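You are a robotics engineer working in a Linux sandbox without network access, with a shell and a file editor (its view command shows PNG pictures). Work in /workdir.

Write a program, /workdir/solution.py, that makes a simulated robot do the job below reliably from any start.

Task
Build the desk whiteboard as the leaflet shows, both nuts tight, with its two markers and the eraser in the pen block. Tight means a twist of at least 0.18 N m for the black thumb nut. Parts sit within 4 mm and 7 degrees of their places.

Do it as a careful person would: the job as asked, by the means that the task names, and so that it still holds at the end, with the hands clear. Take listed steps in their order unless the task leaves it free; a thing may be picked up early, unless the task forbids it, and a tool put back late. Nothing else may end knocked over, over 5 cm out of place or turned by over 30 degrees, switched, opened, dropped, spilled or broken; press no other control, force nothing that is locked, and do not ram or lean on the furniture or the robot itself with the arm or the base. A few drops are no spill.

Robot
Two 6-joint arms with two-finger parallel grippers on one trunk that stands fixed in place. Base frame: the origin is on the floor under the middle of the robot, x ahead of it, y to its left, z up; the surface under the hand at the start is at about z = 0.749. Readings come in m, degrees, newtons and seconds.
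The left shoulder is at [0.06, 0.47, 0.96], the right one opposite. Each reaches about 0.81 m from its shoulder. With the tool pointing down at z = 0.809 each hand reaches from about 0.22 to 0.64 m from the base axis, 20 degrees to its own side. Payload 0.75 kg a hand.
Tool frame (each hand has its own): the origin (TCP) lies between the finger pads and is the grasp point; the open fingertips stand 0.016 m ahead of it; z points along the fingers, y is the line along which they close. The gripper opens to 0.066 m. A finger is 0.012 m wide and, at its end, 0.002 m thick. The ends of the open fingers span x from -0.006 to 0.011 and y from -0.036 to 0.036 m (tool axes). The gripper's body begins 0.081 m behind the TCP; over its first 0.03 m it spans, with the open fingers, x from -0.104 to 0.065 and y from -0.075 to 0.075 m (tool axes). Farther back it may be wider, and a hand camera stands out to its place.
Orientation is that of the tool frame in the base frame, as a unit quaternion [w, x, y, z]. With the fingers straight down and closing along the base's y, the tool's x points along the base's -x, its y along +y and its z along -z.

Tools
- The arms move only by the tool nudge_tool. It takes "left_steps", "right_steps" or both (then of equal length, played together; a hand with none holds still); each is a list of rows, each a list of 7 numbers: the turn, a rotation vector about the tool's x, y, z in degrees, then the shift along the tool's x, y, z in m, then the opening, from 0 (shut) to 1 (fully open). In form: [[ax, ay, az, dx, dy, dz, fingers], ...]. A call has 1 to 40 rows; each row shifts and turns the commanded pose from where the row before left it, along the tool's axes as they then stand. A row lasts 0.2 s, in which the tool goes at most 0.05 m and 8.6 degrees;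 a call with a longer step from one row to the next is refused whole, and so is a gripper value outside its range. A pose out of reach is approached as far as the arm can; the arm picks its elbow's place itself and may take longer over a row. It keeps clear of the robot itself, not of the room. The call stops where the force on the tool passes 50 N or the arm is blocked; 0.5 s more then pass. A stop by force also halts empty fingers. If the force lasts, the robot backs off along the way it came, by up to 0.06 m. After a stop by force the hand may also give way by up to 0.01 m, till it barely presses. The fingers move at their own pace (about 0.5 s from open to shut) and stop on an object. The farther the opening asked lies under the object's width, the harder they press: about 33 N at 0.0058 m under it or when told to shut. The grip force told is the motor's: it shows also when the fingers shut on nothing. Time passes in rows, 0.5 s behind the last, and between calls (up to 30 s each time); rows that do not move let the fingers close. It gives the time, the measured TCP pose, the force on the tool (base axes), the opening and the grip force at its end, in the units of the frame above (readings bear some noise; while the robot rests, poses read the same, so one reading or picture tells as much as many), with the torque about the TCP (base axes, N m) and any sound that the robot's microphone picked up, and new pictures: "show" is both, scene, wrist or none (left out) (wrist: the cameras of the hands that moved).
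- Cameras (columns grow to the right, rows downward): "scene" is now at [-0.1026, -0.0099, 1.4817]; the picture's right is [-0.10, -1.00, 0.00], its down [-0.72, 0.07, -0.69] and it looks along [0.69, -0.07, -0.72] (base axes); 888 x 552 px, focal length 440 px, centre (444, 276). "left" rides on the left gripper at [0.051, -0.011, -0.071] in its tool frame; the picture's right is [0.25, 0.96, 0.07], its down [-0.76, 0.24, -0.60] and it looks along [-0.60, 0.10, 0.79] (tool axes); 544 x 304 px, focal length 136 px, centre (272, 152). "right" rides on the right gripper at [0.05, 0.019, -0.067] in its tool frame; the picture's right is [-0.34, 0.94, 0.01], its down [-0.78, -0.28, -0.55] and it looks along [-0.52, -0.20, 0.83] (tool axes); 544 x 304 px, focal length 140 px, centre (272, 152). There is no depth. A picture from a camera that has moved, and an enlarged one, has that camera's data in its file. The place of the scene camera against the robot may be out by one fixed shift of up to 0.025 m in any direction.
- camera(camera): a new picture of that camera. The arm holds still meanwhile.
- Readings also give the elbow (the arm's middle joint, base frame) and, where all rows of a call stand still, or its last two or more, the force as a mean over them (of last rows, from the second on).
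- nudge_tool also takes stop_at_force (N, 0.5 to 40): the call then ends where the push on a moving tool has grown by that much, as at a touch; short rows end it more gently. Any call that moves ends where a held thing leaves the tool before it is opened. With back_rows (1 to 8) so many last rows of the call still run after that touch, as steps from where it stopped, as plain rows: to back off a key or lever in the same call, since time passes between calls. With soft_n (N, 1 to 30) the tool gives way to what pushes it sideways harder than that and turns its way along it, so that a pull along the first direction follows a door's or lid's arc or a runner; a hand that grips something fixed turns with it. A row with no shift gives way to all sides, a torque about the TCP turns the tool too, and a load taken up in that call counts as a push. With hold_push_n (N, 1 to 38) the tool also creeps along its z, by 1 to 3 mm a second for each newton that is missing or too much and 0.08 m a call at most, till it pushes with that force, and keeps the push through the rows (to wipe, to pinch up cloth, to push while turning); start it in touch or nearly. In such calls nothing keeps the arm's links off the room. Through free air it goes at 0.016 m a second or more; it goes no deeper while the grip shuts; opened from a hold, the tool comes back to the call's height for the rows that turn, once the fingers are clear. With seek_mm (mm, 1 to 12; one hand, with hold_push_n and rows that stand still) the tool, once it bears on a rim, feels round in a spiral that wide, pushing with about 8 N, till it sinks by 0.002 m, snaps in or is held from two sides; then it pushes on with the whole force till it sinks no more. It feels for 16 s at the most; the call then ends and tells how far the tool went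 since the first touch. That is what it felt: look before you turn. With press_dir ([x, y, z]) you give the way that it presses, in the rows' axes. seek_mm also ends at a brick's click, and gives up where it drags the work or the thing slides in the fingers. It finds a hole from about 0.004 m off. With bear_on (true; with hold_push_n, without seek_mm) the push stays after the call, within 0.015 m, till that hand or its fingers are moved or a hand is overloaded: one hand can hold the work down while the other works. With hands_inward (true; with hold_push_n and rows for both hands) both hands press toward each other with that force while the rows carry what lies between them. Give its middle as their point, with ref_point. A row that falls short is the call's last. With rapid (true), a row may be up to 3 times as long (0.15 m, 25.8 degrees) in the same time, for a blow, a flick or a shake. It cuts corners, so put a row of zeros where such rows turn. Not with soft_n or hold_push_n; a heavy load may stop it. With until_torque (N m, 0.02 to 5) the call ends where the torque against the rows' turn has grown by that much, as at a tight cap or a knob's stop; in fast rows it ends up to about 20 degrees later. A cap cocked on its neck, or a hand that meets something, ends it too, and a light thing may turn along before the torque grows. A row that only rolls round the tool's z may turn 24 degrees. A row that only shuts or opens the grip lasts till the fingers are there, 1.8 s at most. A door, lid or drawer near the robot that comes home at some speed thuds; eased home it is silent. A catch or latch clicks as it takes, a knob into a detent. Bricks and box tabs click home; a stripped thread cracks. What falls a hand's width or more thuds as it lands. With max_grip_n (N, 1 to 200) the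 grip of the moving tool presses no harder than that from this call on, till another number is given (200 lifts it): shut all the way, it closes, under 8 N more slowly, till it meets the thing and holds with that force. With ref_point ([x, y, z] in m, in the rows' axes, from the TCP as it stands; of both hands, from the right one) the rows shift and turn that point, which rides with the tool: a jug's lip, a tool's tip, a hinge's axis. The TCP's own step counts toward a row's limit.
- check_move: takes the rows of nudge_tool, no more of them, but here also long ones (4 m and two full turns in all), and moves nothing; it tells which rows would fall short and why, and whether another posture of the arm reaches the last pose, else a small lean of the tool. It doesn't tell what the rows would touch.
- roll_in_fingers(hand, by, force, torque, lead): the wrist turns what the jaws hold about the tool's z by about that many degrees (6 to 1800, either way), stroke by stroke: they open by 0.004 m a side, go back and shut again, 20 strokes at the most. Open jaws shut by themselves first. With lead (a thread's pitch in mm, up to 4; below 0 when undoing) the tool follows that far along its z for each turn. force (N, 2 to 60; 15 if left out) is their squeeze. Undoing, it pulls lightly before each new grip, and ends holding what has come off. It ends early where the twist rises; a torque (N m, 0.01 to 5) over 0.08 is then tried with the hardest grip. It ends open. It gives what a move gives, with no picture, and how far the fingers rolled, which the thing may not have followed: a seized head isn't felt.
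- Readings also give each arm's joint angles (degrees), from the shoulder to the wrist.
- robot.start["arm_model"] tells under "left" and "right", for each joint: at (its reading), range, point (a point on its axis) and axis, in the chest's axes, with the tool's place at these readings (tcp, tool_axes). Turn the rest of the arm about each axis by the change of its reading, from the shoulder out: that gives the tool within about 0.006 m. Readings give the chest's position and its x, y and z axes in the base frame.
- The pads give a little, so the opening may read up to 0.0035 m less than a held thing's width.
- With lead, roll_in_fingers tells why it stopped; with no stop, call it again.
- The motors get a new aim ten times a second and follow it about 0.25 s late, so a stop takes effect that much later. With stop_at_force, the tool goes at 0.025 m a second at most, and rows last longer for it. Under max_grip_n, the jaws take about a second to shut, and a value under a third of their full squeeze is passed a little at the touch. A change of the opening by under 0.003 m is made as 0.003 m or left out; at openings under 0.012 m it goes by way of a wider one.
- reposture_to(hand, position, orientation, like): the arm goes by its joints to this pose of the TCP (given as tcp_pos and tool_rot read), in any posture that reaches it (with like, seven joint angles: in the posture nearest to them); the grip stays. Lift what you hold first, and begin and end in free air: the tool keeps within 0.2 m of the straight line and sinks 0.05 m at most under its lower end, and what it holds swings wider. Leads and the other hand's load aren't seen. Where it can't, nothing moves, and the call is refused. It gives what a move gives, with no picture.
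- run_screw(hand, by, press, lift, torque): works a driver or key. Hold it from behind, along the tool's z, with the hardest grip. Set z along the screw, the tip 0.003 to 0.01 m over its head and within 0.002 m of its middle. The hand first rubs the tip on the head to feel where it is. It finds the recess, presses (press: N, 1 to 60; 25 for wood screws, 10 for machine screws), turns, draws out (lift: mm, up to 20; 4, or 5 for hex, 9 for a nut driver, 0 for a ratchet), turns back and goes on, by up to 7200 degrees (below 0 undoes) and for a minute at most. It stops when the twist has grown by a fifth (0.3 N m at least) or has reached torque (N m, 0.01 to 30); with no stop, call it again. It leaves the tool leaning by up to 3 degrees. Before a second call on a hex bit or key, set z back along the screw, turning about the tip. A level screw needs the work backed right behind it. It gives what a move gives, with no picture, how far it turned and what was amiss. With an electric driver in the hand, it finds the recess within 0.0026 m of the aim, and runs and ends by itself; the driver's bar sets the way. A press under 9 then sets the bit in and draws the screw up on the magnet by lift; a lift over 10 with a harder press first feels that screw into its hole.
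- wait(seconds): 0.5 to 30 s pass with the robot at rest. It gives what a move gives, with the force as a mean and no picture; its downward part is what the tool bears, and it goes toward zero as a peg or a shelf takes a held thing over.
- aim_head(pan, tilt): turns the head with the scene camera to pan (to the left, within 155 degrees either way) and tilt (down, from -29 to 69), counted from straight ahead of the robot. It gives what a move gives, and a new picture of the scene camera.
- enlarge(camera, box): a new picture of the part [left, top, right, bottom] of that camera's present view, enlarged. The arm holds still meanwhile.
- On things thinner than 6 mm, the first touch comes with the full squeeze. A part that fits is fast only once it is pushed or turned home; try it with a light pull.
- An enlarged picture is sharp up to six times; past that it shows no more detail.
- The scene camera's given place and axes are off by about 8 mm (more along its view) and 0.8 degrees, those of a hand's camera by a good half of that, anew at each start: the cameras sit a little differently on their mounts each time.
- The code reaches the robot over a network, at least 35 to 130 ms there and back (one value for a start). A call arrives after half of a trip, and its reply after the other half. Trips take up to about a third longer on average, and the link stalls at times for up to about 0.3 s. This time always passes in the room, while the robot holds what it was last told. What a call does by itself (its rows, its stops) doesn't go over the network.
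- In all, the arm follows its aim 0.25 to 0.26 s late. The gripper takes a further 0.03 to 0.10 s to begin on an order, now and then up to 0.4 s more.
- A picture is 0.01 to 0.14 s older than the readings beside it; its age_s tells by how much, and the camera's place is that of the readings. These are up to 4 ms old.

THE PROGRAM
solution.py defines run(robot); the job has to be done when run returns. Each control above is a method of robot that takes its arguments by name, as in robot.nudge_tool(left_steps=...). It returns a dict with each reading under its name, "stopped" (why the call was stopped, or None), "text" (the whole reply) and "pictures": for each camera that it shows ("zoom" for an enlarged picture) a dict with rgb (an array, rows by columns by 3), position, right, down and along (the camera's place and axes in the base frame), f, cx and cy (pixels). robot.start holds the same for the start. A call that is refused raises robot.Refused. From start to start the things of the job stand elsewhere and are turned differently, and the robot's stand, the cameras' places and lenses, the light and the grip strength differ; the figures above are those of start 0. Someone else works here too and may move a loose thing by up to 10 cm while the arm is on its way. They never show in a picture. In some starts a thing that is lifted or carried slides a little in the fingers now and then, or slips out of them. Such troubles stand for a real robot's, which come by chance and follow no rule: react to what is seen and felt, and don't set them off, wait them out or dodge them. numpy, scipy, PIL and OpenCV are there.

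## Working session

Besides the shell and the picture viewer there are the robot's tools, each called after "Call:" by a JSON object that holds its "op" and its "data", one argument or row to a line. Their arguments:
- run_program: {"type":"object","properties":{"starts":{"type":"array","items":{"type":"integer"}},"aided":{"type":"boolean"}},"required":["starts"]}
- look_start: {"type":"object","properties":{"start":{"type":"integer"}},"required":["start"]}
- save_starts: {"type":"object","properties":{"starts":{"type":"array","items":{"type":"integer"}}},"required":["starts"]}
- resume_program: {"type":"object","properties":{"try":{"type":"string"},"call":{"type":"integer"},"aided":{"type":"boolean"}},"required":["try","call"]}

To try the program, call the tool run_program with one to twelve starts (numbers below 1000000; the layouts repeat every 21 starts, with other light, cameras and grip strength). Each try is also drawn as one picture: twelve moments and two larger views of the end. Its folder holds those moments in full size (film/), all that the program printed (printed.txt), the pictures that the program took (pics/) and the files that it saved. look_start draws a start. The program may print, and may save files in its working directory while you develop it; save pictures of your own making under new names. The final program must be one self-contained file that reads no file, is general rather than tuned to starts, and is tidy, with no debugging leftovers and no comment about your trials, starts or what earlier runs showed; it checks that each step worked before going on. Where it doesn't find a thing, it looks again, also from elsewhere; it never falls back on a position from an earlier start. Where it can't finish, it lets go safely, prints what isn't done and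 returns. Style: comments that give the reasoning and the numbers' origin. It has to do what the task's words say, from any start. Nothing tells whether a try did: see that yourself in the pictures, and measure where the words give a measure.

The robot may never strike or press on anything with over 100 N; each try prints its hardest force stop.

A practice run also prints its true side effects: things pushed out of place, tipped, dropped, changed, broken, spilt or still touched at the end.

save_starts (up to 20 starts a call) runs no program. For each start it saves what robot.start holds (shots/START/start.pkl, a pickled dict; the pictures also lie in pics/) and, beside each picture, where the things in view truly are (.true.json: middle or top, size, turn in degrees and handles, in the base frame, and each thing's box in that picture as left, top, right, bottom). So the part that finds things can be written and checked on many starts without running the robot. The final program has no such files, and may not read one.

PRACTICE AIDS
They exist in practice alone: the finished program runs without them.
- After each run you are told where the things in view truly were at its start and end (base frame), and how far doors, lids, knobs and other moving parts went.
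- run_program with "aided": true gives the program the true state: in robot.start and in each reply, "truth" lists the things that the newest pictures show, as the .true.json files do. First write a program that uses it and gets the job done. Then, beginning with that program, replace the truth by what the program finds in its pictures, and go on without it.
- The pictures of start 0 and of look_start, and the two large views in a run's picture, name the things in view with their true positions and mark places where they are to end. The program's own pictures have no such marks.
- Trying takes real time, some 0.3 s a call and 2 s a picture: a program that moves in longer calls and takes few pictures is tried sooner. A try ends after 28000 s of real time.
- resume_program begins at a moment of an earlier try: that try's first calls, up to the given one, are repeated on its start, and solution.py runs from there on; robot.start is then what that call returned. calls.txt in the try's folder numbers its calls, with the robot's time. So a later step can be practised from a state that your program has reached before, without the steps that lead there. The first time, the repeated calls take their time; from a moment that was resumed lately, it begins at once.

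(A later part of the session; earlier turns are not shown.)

```bash
cd /workdir && wc -l src/*.py && cat x.sh all.sh && git status --short | head -20
```

```text
   254 src/a_geometry.py
   244 src/b_fitting.py
   139 src/c_kit.py
   237 src/d_kinematics.py
   196 src/e_arm.py
   294 src/f_cell.py
   395 src/g_finding.py
   209 src/h_plan.py
   151 src/i_jobs.py
   399 src/j_work.py
    43 src/k_run.py
    24 src/kin0.py
    19 src/plot.py
  2604 total
cat src/[a-k]_*.py exp/devrun.py exp/$1.py > solution.py
python3 -c "import ast;ast.parse(open('solution.py').read())"
export OMP_NUM_THREADS=1
echo ${@:-0 1 2 3 4 5 6 7 8 9 10 11 12 34 14 15 16 17 18 19} | tr ' ' '\n' | xargs -P2 -n1 python3 /workdir/exp/mock.pybash: git: command not found
```

```bash
cd /workdir && cat exp/devrun.py && cat exp/full.py && cat lg.sh && ls
```

```text
import pickle,time,os,json,sys,traceback,glob
np.set_printoptions(precision=2,suppress=True,linewidth=200)
def draw(fit,pic,k=1,gamma=0.7):
    im=np.clip(255*(pic.rgb[...,::-1]/255.)**gamma,0,255).astype(np.uint8);im=cv2.resize(im,None,fx=k,fy=k,interpolation=cv2.INTER_CUBIC)
    for p in (fit.probes if fit else []):
        if p.picture is pic:
            for uv,a in zip(p.uv,p.agreement()):
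                cv2.circle(im,tuple(int(x) for x in np.rint(((uv+.5)*k-.5)*8)),8,(0,255,0) if a>.5 else (0,200,255) if a>.2 else (0,0,255),-1,cv2.LINE_AA,3)
    return im
def tw(A,B): return twist_between(A,B)*[1,1,1,1/DEG,1/DEG,1/DEG]
class Logged:
    def __init__(s,robot):
        s._r=robot;s.start=robot.start;s.Refused=robot.Refused;s.log=[];s.tag='';s.extra={};s.out=open('out.txt','w');s.t=0;s.truth=[];s.t0=time.time();s.base=0;s.cell=None
        os.makedirs('fit',exist_ok=True)
    def say(s,*a):
        print('[%d t%.0f w%.0f c%.0f]'%(s.base+len(s.log),s.t,time.time()-s.t0,time.process_time()),*a,file=s.out);s.out.flush()
    def fitlog(s,tag,fit,pics,text='',big=False):
        if fit: s.say('  fit',tag,'sup %.2f %d'%fit.support(),text)
        if big: return cv2.imwrite('fit/%04d_%s.jpg'%(s.base+len(s.log),tag),draw(fit,pics[0]))
        ims=[draw(fit,p) for p in pics];ims=[cv2.resize(i,(700,int(700*i.shape[0]/i.shape[1])),interpolation=cv2.INTER_AREA if i.shape[1]>700 else cv2.INTER_CUBIC) for i in ims]
        G=np.zeros((436*((len(ims)+1)//2),1400 if len(ims)>1 else 700,3),np.uint8)
        for k,i in enumerate(ims): G[k//2*436:k//2*436+min(436,i.shape[0]),k%2*700:k%2*700+700]=i[:436]
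        cv2.imwrite('fit/%04d_%s.jpg'%(s.base+len(s.log),tag.replace(' ','_')),G,[cv2.IMWRITE_JPEG_QUALITY,85])
    def __getattr__(s,name):
        f=getattr(s._r,name)
        def call(**k):
            t0=time.time();r=f(**k);s.t=r.get('t',s.t);s.last=r
            s.log.append(dict(n=s.base+len(s.log)+1,name=name,tag=s.tag,args=k,extra=dict(s.extra),r={a:b for a,b in r.items() if a!='pictures'},dt=time.time()-t0,pics={c:{a:b for a,b in p.items() if a!='rgb'} for c,p in r.get('pictures',{}).items()}))
            if r.get('truth'): s.truth=r['truth']
            odd=[l for l in r['text'].split('\n') if l and not l.startswith(('t:','left_','right_','chest','head pan','left joints','right joints','taken')) and 'of its own' not in l]
            if odd: s.say('  !!',name,odd)
            return r
        return call
    def save(s): pickle.dump(({a:({c:{x:y for x,y in p.items() if x!='rgb'} for c,p in b.items()} if a=='pictures' else b) for a,b in s.start.items()},s.log),open('log.pkl','wb'))
    def checkpoint(s,cell,tag):
        class P(pickle.Pickler):
            def persistent_id(_,o):
                if o is s: return 'robot'
                n=getattr(o,'__name__',None) if callable(o) else None
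                if isinstance(n,str) and globals().get(n) is o and getattr(o,'__module__',None)==Body.__module__: return n
        P(open('state_%s_%d.pkl'%(tag.replace(' ','_'),s.base+len(s.log)),'wb')).dump(cell);s.save()
    def restore(s,path):
        class U(pickle.Unpickler):
            def persistent_load(_,n): return s if n=='robot' else globals()[n]
        s.base=int(path.split('_')[-1][:-4]);return U(open(path,'rb')).load()
KIND={'grooved post':'post','cross rail':'rail','cork strip':'cork','white panel':'panel','top bar':'bar','yellow sign':'sign','pen block':'block','slim blue marker':'marker','slim red marker':'marker','green eraser':'eraser','black thumb nut':'nut'}
def true_pose(t):
    return pose([t['centre'][0]*1e3,t['centre'][1]*1e3,t['foot_top_z'][0]*1e3],rz((t['yaw']+(-90 if 'post' in t['name'] else 90))*DEG))
def cheat(cell,T):
    f=[t for t in T if 'foot' in t['name']][0];sc=[t for t in T if 'framing' in t['name']][0]['size'][0]/.76
    E=cell.eye.T;cell.rescale(sc);cell.board.T=true_pose(f);cell.eye.T=E
    for t in T:
        if t['name'] in KIND and t['tilt']<2:
            k=KIND[t['name']];p=Part(t['name'].replace('slim ','') if k=='marker' else k,globals()[k+'_shape'],sc,cell.board);p.T=true_pose(t);p.found=True;cell.parts.append(p)
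MERITS=[];real_run=globals().get('run')
def run(robot):
    R=Logged(robot);g=globals();g['print']=lambda *a,**k:(__builtins__['print'] if isinstance(__builtins__,dict) else __builtins__.print)(*a,**{'file':R.out,**k})
    try: main(R)
    except Exception as e: R.say('CRASH',repr(e),' < '.join('%s:%d'%(f.name,f.lineno) for f in traceback.extract_tb(e.__traceback__)[::-1]))
    R.say('END');R.save()
def resume(R,pattern,only=None):
    b=R.restore(glob.glob('/workdir/runs/'+pattern)[0])
    if not b.done: b.persist(b.clear_the_back)
    for name in [n for n in STEPS if n not in b.done][:only]:
        R.say('=====',name);b.persist(lambda:b.step(name));R.checkpoint(b,name)
def main(R): real_run(R)
# lg.sh RUN_startN "step name" [width]
sed -n "/===== $2/,/TRUE $2\|CRASH/p" runs/$1/out.txt | sed -E 's/^\[([0-9]+) t[0-9]+ w[0-9]+ c[0-9]+\] */\1 /; s/ +/ /g; s/\[ /[/g; s/ \]/]/g; s/([0-9]\.[0-9])[0-9]/\1/g; s/M \[[^]]*\] //' | cut -c1-${3:-170}
all.sh
data
det.sh
exp
lg.sh
pics
runs
shots
show.py
solution.py
src
start0
v
x.sh
```

```bash
cd /workdir && mkdir -p bak && cp -r src bak/src_0930 && (sh all.sh > /tmp/all.log 2>&1 &) ; cat src/f_cell.py src/j_work.py src/k_run.py | wc -c; cat src/j_work.py
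```

```text
36938


# ----------------------------------------------------------------------------
# The handwork.
# ----------------------------------------------------------------------------
PITCH = 1.0         # of the studs' thread; a nut is down after some six turns
EMPTY = 2.0         # fingers shut closer than this hold nothing: the thinnest parts read 5 mm
TIGHT = 0.28        # N m: the 0.18 that the task asks for, and the reading's error on top


def grip_doubt(arm, mm, degrees):
    """Between the fingertips a part can slide and swing, but hardly shift across them."""
    return doubt_about(arm.load, arm.hand.T @ pose(PAD), spread([mm, 0.6, mm], [0.5 * degrees, degrees, 0.3 * degrees]))


class Builder:
    def __init__(self, cell):
        self.cell, self.done, self.job = cell, {}, None

    def log(self, arm, tag, job=None):  #DEV
        self.cell.robot.say("   ", tag, "err", tw(forward(arm.root, arm.planned), arm.hand.T), "F", np.round(arm.force), "M", arm.torque, "gap %.1f" % arm.gap, *(("h %.1f" % job.height(), "keys", ((job.keys(job.part.T) - job.keys(job.seat(job.height()))) @ self.cell.foot.T[:3, :3]).ravel()) if job else ()))  #DEV

    def holder(self, part):
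        return next((arm for arm in self.cell.arms if arm.load is part), None)

    def close_on(self, arm, T, width):
        """Bring the open fingers from their stand-off round a part, and shut them."""
        def good():
            miss = twist_between(T, arm.hand.T)
            return norm(miss[:3] @ T[:3, :3] / (2.2, 1.5, 2.2)) < 1 and norm(miss[3:]) < 1.2 * DEG

        arm.follow(arm.line(back(T, 20)), 0.4)
        self.log(arm, "near")  #DEV
        arm.follow(arm.line(T, 6), 0.35)
        self.log(arm, "at")  #DEV
        if not good():
            arm.arrive(T, 6 * T[:3, 2], good, 3)
        globals().get("WIDTH", {})[arm.name] = width  #DEV
        arm.grip(0, max_grip_n=200)
        self.log(arm, "shut on %.1f" % width)  #DEV
        if not -3.5 < arm.gap - width < 2.5:
            raise Setback(f"the {arm.name} fingers shut to {arm.gap:.1f} mm on a part of {width:.1f} mm")

    def take(self, plan):
        cell, part = self.cell, plan.part
        arm, grip, width, q = plan.first_grip()
        cell.park(cell.other(arm))
        arm.opening = min(width + plan.roomy, OPEN)
        globals().get("WIDTH", {})[arm.name] = 0  #DEV
        part.bad_grips.append(part.T @ grip)      # till it has proved good
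        cell.go(arm, q)
        self.log(arm, "pre")  #DEV
        cell.robot.tag = "take"  #DEV
        before = part.T
        fit = cell.survey({part: lying_doubt(part, 1.2)},
                          [(arm.camera, None), (arm.camera, corners(part), 3), (cell.eye, corners(part), 5)])
        cell.robot.say("    moved", tw(before, part.T), "least %.2f" % fit.least_support(part))  #DEV
        if fit.least_support(part) < 0.38:
            part.T = before
            raise Setback(f"the {part.name} is no longer where it was")
        T = part.T @ grip
        self.close_on(arm, T, width)
        part.attach(arm.hand)
        arm.load, arm.way_out = part, up(T, plan.job.lift)
        arm.follow(arm.line(arm.way_out, 6), 0.5)
        self.log(arm, "lifted")  #DEV
        self.check_grip(arm)
        part.bad_grips, part.mirages = [], []

    def measure_load(self, arm, doubt, views, mates=()):
        """See how a part sits in the fingers; it may have slid."""
        part = arm.load
        before = part.local  #DEV
        for mm, degrees in ((5, 7), (14, 12)):
            fit = self.cell.survey({part: grip_doubt(arm, *doubt), **dict(mates)}, views, {part: grip_doubt(arm, mm, degrees)})
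            self.cell.robot.say("    slid", tw(pose(PAD), part.local @ inverse(before) @ pose(PAD)), "least %.2f" % fit.least_support(part))  #DEV
            if arm.gap < EMPTY:
                raise Setback(f"the {part.name} has slipped out of the fingers")
            if fit.least_support(part) > 0.38:
                return
        raise Setback(f"the {part.name} is not to be made out in the fingers")

    def check_grip(self, arm):
        self.cell.robot.tag = "held"  #DEV
        self.measure_load(arm, (0.6, 3), [(arm.camera, corners(arm.load), 3), (self.cell.eye, corners(arm.load), 5)])

    def hand_over(self, plan, giver, grip, width, postures):
        cell, part, taker = self.cell, giver.load, self.cell.other(giver)
        cell.robot.say("  hand over", grip[:3, 3], "z", grip[:3, 2], "y", grip[:3, 1], np.rint(np.array(postures) / DEG).tolist())  #DEV
        cell.go(giver, postures[0])
        taker.opening = min(width + ROOMY, OPEN)
        globals().get("WIDTH", {})[taker.name] = 0  #DEV
        self.check_grip(giver)
        cell.go(taker, backward(taker.base, part.T @ plan.stand_off(grip, width), np.sign(postures[1][4])))
        self.log(taker, "pre")  #DEV
        cell.robot.tag = "over"  #DEV
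        self.measure_load(giver, (1, 1), [(camera, corners(part), 4) for camera in (taker.camera, giver.camera, cell.eye)])
        self.close_on(taker, part.T @ grip, width)
        giver.note(cell.robot.wait(seconds=0.5))
        taker.load = part
        self.let_go(plan, giver, taker.hand, ROOMY)
        cell.park(giver)
        self.check_grip(taker)

    def aim_at_seat(self, job, arm, mm, degrees):
        cell, part = self.cell, job.part
        spots = np.stack([job.keys(part.T), job.keys(job.seat(job.depth))], 1)
        spots = [spots] if np.ptp(spots, axis=0).max() < 100 else spots
        views = [(arm.camera, None)] + [(camera, around(s, 22), 6) for s in spots for camera in (arm.camera, cell.eye)
                                        if camera.lens.shows(s).any()]
        mates = [m.T for m in job.mates]  #DEV
        self.measure_load(arm, (mm, degrees), views, job.loose_mates())
        self.follow_posts()
        cell.robot.say("    mates", *[tw(T, m.T) for T, m in zip(mates, job.mates) if m in cell.parts])  #DEV

    def follow_posts(self):
        for job in self.done.values():
            if isinstance(job, SlatJob):
                job.part.T = job.seat(0)

    def lower(self, job, arm, low, pitch):
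        """Bring the part from over its place down to low over its seat."""
        def tool(height, step=np.eye(4)):
            return job.guide(height, low, pitch) @ step @ inverse(job.part.local)

        def behind():
            return arm.hand.T[2, 3] - forward(arm.root, arm.planned)[2, 3]

        def inside():
            self.cell.robot.tag = "inside"  #DEV
            self.aim_at_seat(job, arm, 1.0, 1.5)
            self.log(arm, "inside?", job)  #DEV
            return job.height() < height + 3.5

        height = max(low, job.depth - 10)
        way = job.entry(job.depth + 3, height)
        for _ in range(3):
            over = tool(way[0][0] + 7, way[0][1])
            arm.follow(arm.line(up(over, 8)) + arm.line(over, 5, up(over, 8)), 0.4)
            self.log(arm, "near", job)  #DEV
            self.cell.robot.tag = "near"  #DEV
            self.aim_at_seat(job, arm, 0.6, 0.6)
            arm.arrive(tool(*way[0]), -7 * EZ, lambda: job.sideways(way[0][1]) < 1)
            self.log(arm, "entry", job)  #DEV
            arm.follow([arm.posture(tool(*row)) for row in way[1:]])
            self.log(arm, "to %.0f" % height, job)  #DEV
            for radius in (2, 3, 4, 0):
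                entered = behind() < 3 and inside()
                if entered or not radius:
                    break
                self.wiggle(arm, tool(height), radius)
                self.log(arm, "wiggle", job)  #DEV
            if entered and job.sideways() < 4:
                break
        else:
            raise Setback(f"the {job.part.name} does not go in")
        while height > low:
            heights = np.linspace(height, max(low, height - 20), 6)
            height = heights[-1]
            weak = {"max_grip_n": 4} if pitch and height < low + 60 else {}
            arm.follow([arm.posture(tool(h)) for h in heights[1:]], **weak)
            self.log(arm, "to %.0f" % height, job)  #DEV
            for radius in (2, 3, 4):
                if behind() < 3.5:
                    break
                self.wiggle(arm, tool(height + max(0, behind() - 6)), radius)
                arm.follow(arm.line(tool(height), 4))
                self.log(arm, "wiggle", job)  #DEV
            if behind() > 5 and height > low + 12:
                raise Setback(f"the {job.part.name} sticks on its way in")
        if low == 0 and not pitch:
            arm.follow(arm.line(tool(-job.PRESS), 4))
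            self.log(arm, "pressed", job)  #DEV

    def wiggle(self, arm, T, radius):
        """Circle about a pose. A part that hangs on an edge of its lead-in then passes over its hole."""
        swell = np.minimum(1, 3 * np.sin(np.linspace(0, math.pi, 18)[1:]))
        arm.follow([arm.posture(shifted(T, radius * s * rz(0.8 * k) @ EX)) for k, s in enumerate(swell)])

    def insert(self, plan, arm, end):
        self.lower(plan.job, arm, *end)
        self.let_go(plan, arm, plan.job.bearer(), SNUG)
        self.cell.park(arm)

    def check_seated(self, job, height=0.0):
        cell, part, mates = self.cell, job.part, job.loose_mates()
        part.T = job.seat(height)
        cell.robot.tag = "seated"  #DEV
        fit = cell.survey({part: spread([0.7, 0.7, 2], [0.7, 0.7, 0.4]), **mates}, [(cell.eye, around(corners(part), 30))],
                          {part: spread([0.7, 0.7, 15], [4, 1, 0.5])})
        cell.robot.say("  seated", tw(job.seat(height), part.T), "h %.1f" % job.height(), "sup %.2f least %.2f" % (fit.support(part)[0], fit.least_support(part)))  #DEV
        self.follow_posts()
        if fit.least_support(part) < 0.35 or job.height() > height + 3.5:
            part.attach(cell.board)
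            part.sways = True
            raise Setback(f"the {part.name} is not in its place")

    def let_go(self, plan, arm, bearer, wider):
        part, grip = arm.load, inverse(arm.load.local)
        away = inverse(grip) @ plan.stand_off(grip, arm.gap)
        part.attach(bearer)
        arm.load = None
        # Ease off first, or the hand would spring on as the fingers open.
        if norm(twist_between(arm.hand.T, forward(arm.root, arm.planned))[:3]) > 3:
            arm.follow(arm.line(arm.hand.T))
        arm.way_out = forward(arm.root, arm.planned) @ away
        arm.grip(arm.gap + wider)
        self.log(arm, "open")  #DEV
        arm.follow(arm.line(arm.way_out, 10))

    def tighten(self, job):
        """Turn a nut down, stroke by stroke.

        The grip is a slip clutch, good for about 0.02 N m per newton; it is raised till the twist is enough."""
        cell, nut = self.cell, job.part
        width = 26 * cell.scale
        nut.T = job.seat(-job.THREAD)
        arm, stroke, q = best_swing(cell, nut, width + ROOMY)
        cell.robot.say("  swing", arm.name, 8 * len(stroke) - 8, "lean %.0f" % (math.acos(min(1, -stroke[0][2, 2])) / DEG), np.rint(q / DEG))  #DEV
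        nut.T = job.seat(0)
        cell.park(cell.other(arm))
        arm.opening = width + ROOMY
        cell.go(arm, q)
        cell.robot.tag = "nut"  #DEV
        cell.survey({nut: spread([0.3, 0.3, 2], 0.5), **job.loose_mates()},
                    [(arm.camera, None)] + [(camera, around(nut.middle, 35)) for camera in (arm.camera, cell.eye)])
        height, squeeze, idle, firm = job.height(), 17.0, None, 0
        cell.robot.say("  nut at %.1f" % height)  #DEV
        arm.follow(arm.line(job.seat(height) @ stroke[0]), 0.4)
        turn = (len(stroke) - 1) * 8 / 360
        for turns in np.arange(0, 7.5 + 7 * turn, turn):
            postures = list(arm.posture(job.seat(max(height - PITCH * turns, -job.THREAD)) @ stroke))
            if turns:
                arm.follow([arm.planned] + postures[-2::-1], 0.2)
                arm.opening = 0.0
            arm.follow([arm.planned] + postures[1:], max_grip_n=squeeze)
            arm.opening = width + ROOMY
            if not turns:
                idle = arm.torque[2]       # the first stroke is made with open fingers: it shows the joints' friction
                continue
            twist = arm.torque[2] - idle
            if turns < 2.5 * turn or twist > 0.07: self.log(arm, "turns %.1f sq %.0f twist %.2f" % (turns, squeeze, twist))  #DEV
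            firm = firm + 1 if twist > TIGHT else 0
            if firm == 2 or abs(arm.gap - width) > 3:
                break
            if not firm and (twist > 0.12 or turns > 7):
                squeeze = min(1.25 * squeeze, 40)
        arm.grip(arm.opening)
        arm.follow(arm.line(back(forward(arm.root, arm.planned))))
        cell.park(arm)
        if firm < 2:
            raise Setback("the nut does not come tight")

    def bring(self, plan):
        cell, part = self.cell, plan.part
        if not self.holder(part):
            self.take(plan)
        for _ in range(7):
            arm = self.holder(part)
            cost, q, end = plan.rate_building(arm, plan.grips.turns @ inverse(part.local), arm.gap)
            k = np.argmin(cost + 0.3 * np.abs(q - arm.planned).max(1))
            cell.robot.say("  build", arm.name, "%.1f" % cost[k], "end", end[k], np.rint(q[k] / DEG))  #DEV
            if not cost[k] < plan.building[cell.other(arm)].min() + 9:
                onward = plan.onward(arm, inverse(part.local), arm.gap, True)
                if onward[0] < cost[k] + 3:
                    self.hand_over(plan, arm, *onward[1:])
                    continue
                if cost[k] == np.inf:
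                    break
            part.local = part.local @ inverse(plan.grips.turns[k])
            cell.park(cell.other(arm))
            cell.go(arm, q[k])
            cell.robot.tag = "hover"  #DEV
            before = corners(part) - arm.hand.T[:3, 3]
            self.aim_at_seat(plan.job, arm, 1.5, 2.5)
            # If it has slid on the way, the hand may no longer have room to put it in.
            slid = np.abs(corners(part) - arm.hand.T[:3, 3] - before).max() > 4
            cost, _, ends = plan.rate_building(arm, inverse(part.local)[None], arm.gap)
            if not slid or cost[0] < np.inf:
                return self.insert(plan, arm, ends[0] if slid else end[k])
        raise Setback(f"the {part.name} can't be put in as it is held")

    def set_aside(self, part, later=None):
        """Set a part down on a free spot of the board, if possible one from which the plan later is easy."""
        cell, arm, before = self.cell, self.holder(part), part.local
        taken = joined([boxes_of([b for b in cell.resting() if b not in (part, cell.board)]),
                        placed(cell.board.T, cell.board.shape.hulls[1:]), placed(np.eye(4), grown(TRUNK, 50))])
        options = []
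        for R in [STANDING] + [LYING, LYING.T, UPSIDE_DOWN] * bool(arm):
            xyz = RANDOM.uniform((-200, -300, 0), (60, 300, 0), (1500, 3)) - EZ * (part.shape.corners @ R[2]).min() / cell.scale
            places = poses(xyz, about(2, RANDOM.uniform(-math.pi, math.pi, len(xyz))) @ R)
            T = cell.board.T @ poses(cell.scale * xyz, places[:, :3, :3])
            room = clearance(placed(T, part.shape.hulls), taken, 40)
            # Both arms reach best straight ahead of the robot, at about 0.4 m.
            dislike = np.where(room > 8, 4000 / np.maximum(room, 1) + np.linalg.norm(T[:, :2, 3] - (400, 0), axis=1), np.inf)
            for _ in range(6):
                k = np.argmin(dislike)
                if dislike[k] == np.inf or options and min(option[0] for option in options) < 16:
                    break
                dislike += 150 * (np.linalg.norm(xyz - xyz[k], axis=1) < 50)
                plan = Plan(cell, RestJob(cell, part, [cell.board], places[k]), later.roomy if later else ROOMY)
                cost = plan.rate_building(arm, plan.grips.turns @ inverse(before), arm.gap)[0].min() if arm else plan.outlook()
                if later and cost < np.inf:
                    part.T = T[k]
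                    cost, part.local = cost + later.outlook(), before
                options.append((cost, plan))
        cost, plan = min(options + [(np.inf, None)], key=lambda option: option[0])
        cell.robot.say("  aside", part.name, np.array([o[0] for o in options]), plan and plan.job.place[:3, 3])  #DEV
        if cost < np.inf:
            self.bring(plan)
            part.T, part.sways = plan.job.seat(0), False
        return cost < np.inf

    def fetch(self, name):
        """The plan for a step, with the loose part that is the easiest to have for it."""
        cell = self.cell
        kind, Kind, mates, place = STEPS[name]
        mates = [self.done[mate].part for mate in mates] or [cell.foot]
        parts = [p for p in cell.parts if p.name == kind and p.parent is cell.board]
        look_over(cell, panorama(cell))
        if not any(p.found for p in parts):
            seek(cell, parts[0], 10)
        plans = [Plan(cell, Kind(cell, p, mates, place)) for p in parts if p.found]
        if not plans:
            raise Setback(f"the {kind} is not to be found")
        plan = min(plans, key=Plan.outlook) if len(plans) > 1 else plans[0]
        inspect(cell, plan.part)
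        if not any(np.isfinite(plan.rate_taking(arm)[0]).any() for arm in cell.arms):
            plan.roomy = SNUG
        return plan

    def step(self, name):
        """One try at a step of the leaflet, from where the last try has left it."""
        cell = self.cell
        if self.job is None or self.job.part.parent is cell.board:
            plan = self.fetch(name)
            self.job = plan.job
            # A nut is too small for two hands at once: it changes hands by way of the board.
            if plan.part.recipe is nut_shape and plan.outlook() > 14 and self.set_aside(plan.part, plan):
                inspect(cell, plan.part)
            self.bring(plan)
        elif self.holder(self.job.part):
            self.bring(Plan(cell, self.job))
        job = self.job
        job.part.sways = not isinstance(job, BlockJob)
        self.check_seated(job)
        if isinstance(job, NutJob):
            self.tighten(job)
            self.check_seated(job, -job.THREAD)
        self.done[name], self.job = job, None

    def clear_the_back(self):
        """Fetch what lies behind the foot, where the frame will bar the way to it."""
        cell = self.cell
        for part in cell.parts:
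            x, y, _ = apply(inverse(cell.foot.T), part.middle)
            if self.holder(part):
                self.set_aside(part)
            elif part.found and x > FRAME_X and abs(y) < 175:
                inspect(cell, part)
                self.set_aside(part)

    def recover(self):
        """After a setback: get the hands into free air. A hand that still has its part keeps it."""
        cell = self.cell
        cell.read_arms()
        for arm in cell.arms:
            if arm.load and (arm.gap < EMPTY or arm.load.parent is not arm.hand):
                if arm.load.parent is arm.hand:
                    arm.load.attach(cell.board)
                    arm.load.found = False
                arm.load = None
        for arm in sorted(cell.arms, key=lambda arm: bool(arm.load)):
            if arm.lost_track:
                arm.reposture(arm.q)
            if arm.opening == 0:
                arm.grip(0 if arm.load else arm.gap + SNUG, max_grip_n=200)
            way_out, arm.way_out = arm.way_out, None
            if way_out is not None:
                arm.follow(arm.line(way_out))
            if not arm.load:
                cell.park(arm)

    def persist(self, action, tries=7):
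        troubles = (Setback, self.cell.robot.Refused)
        for n in range(tries):
            try:
                if n:
                    self.recover()
                # What has failed twice in the same grip is set down and taken anew.
                for arm in self.cell.arms:
                    if n in (2, 4) and arm.load:
                        self.set_aside(arm.load)
                return action()
            except troubles as trouble:
                print("Setback:", trouble)
                self.cell.robot.say("SETBACK", trouble, " < ".join("%s:%d" % (f.name, f.lineno) for f in traceback.extract_tb(trouble.__traceback__)[::-1]))  #DEV
                if n == tries - 1:
                    raise
```

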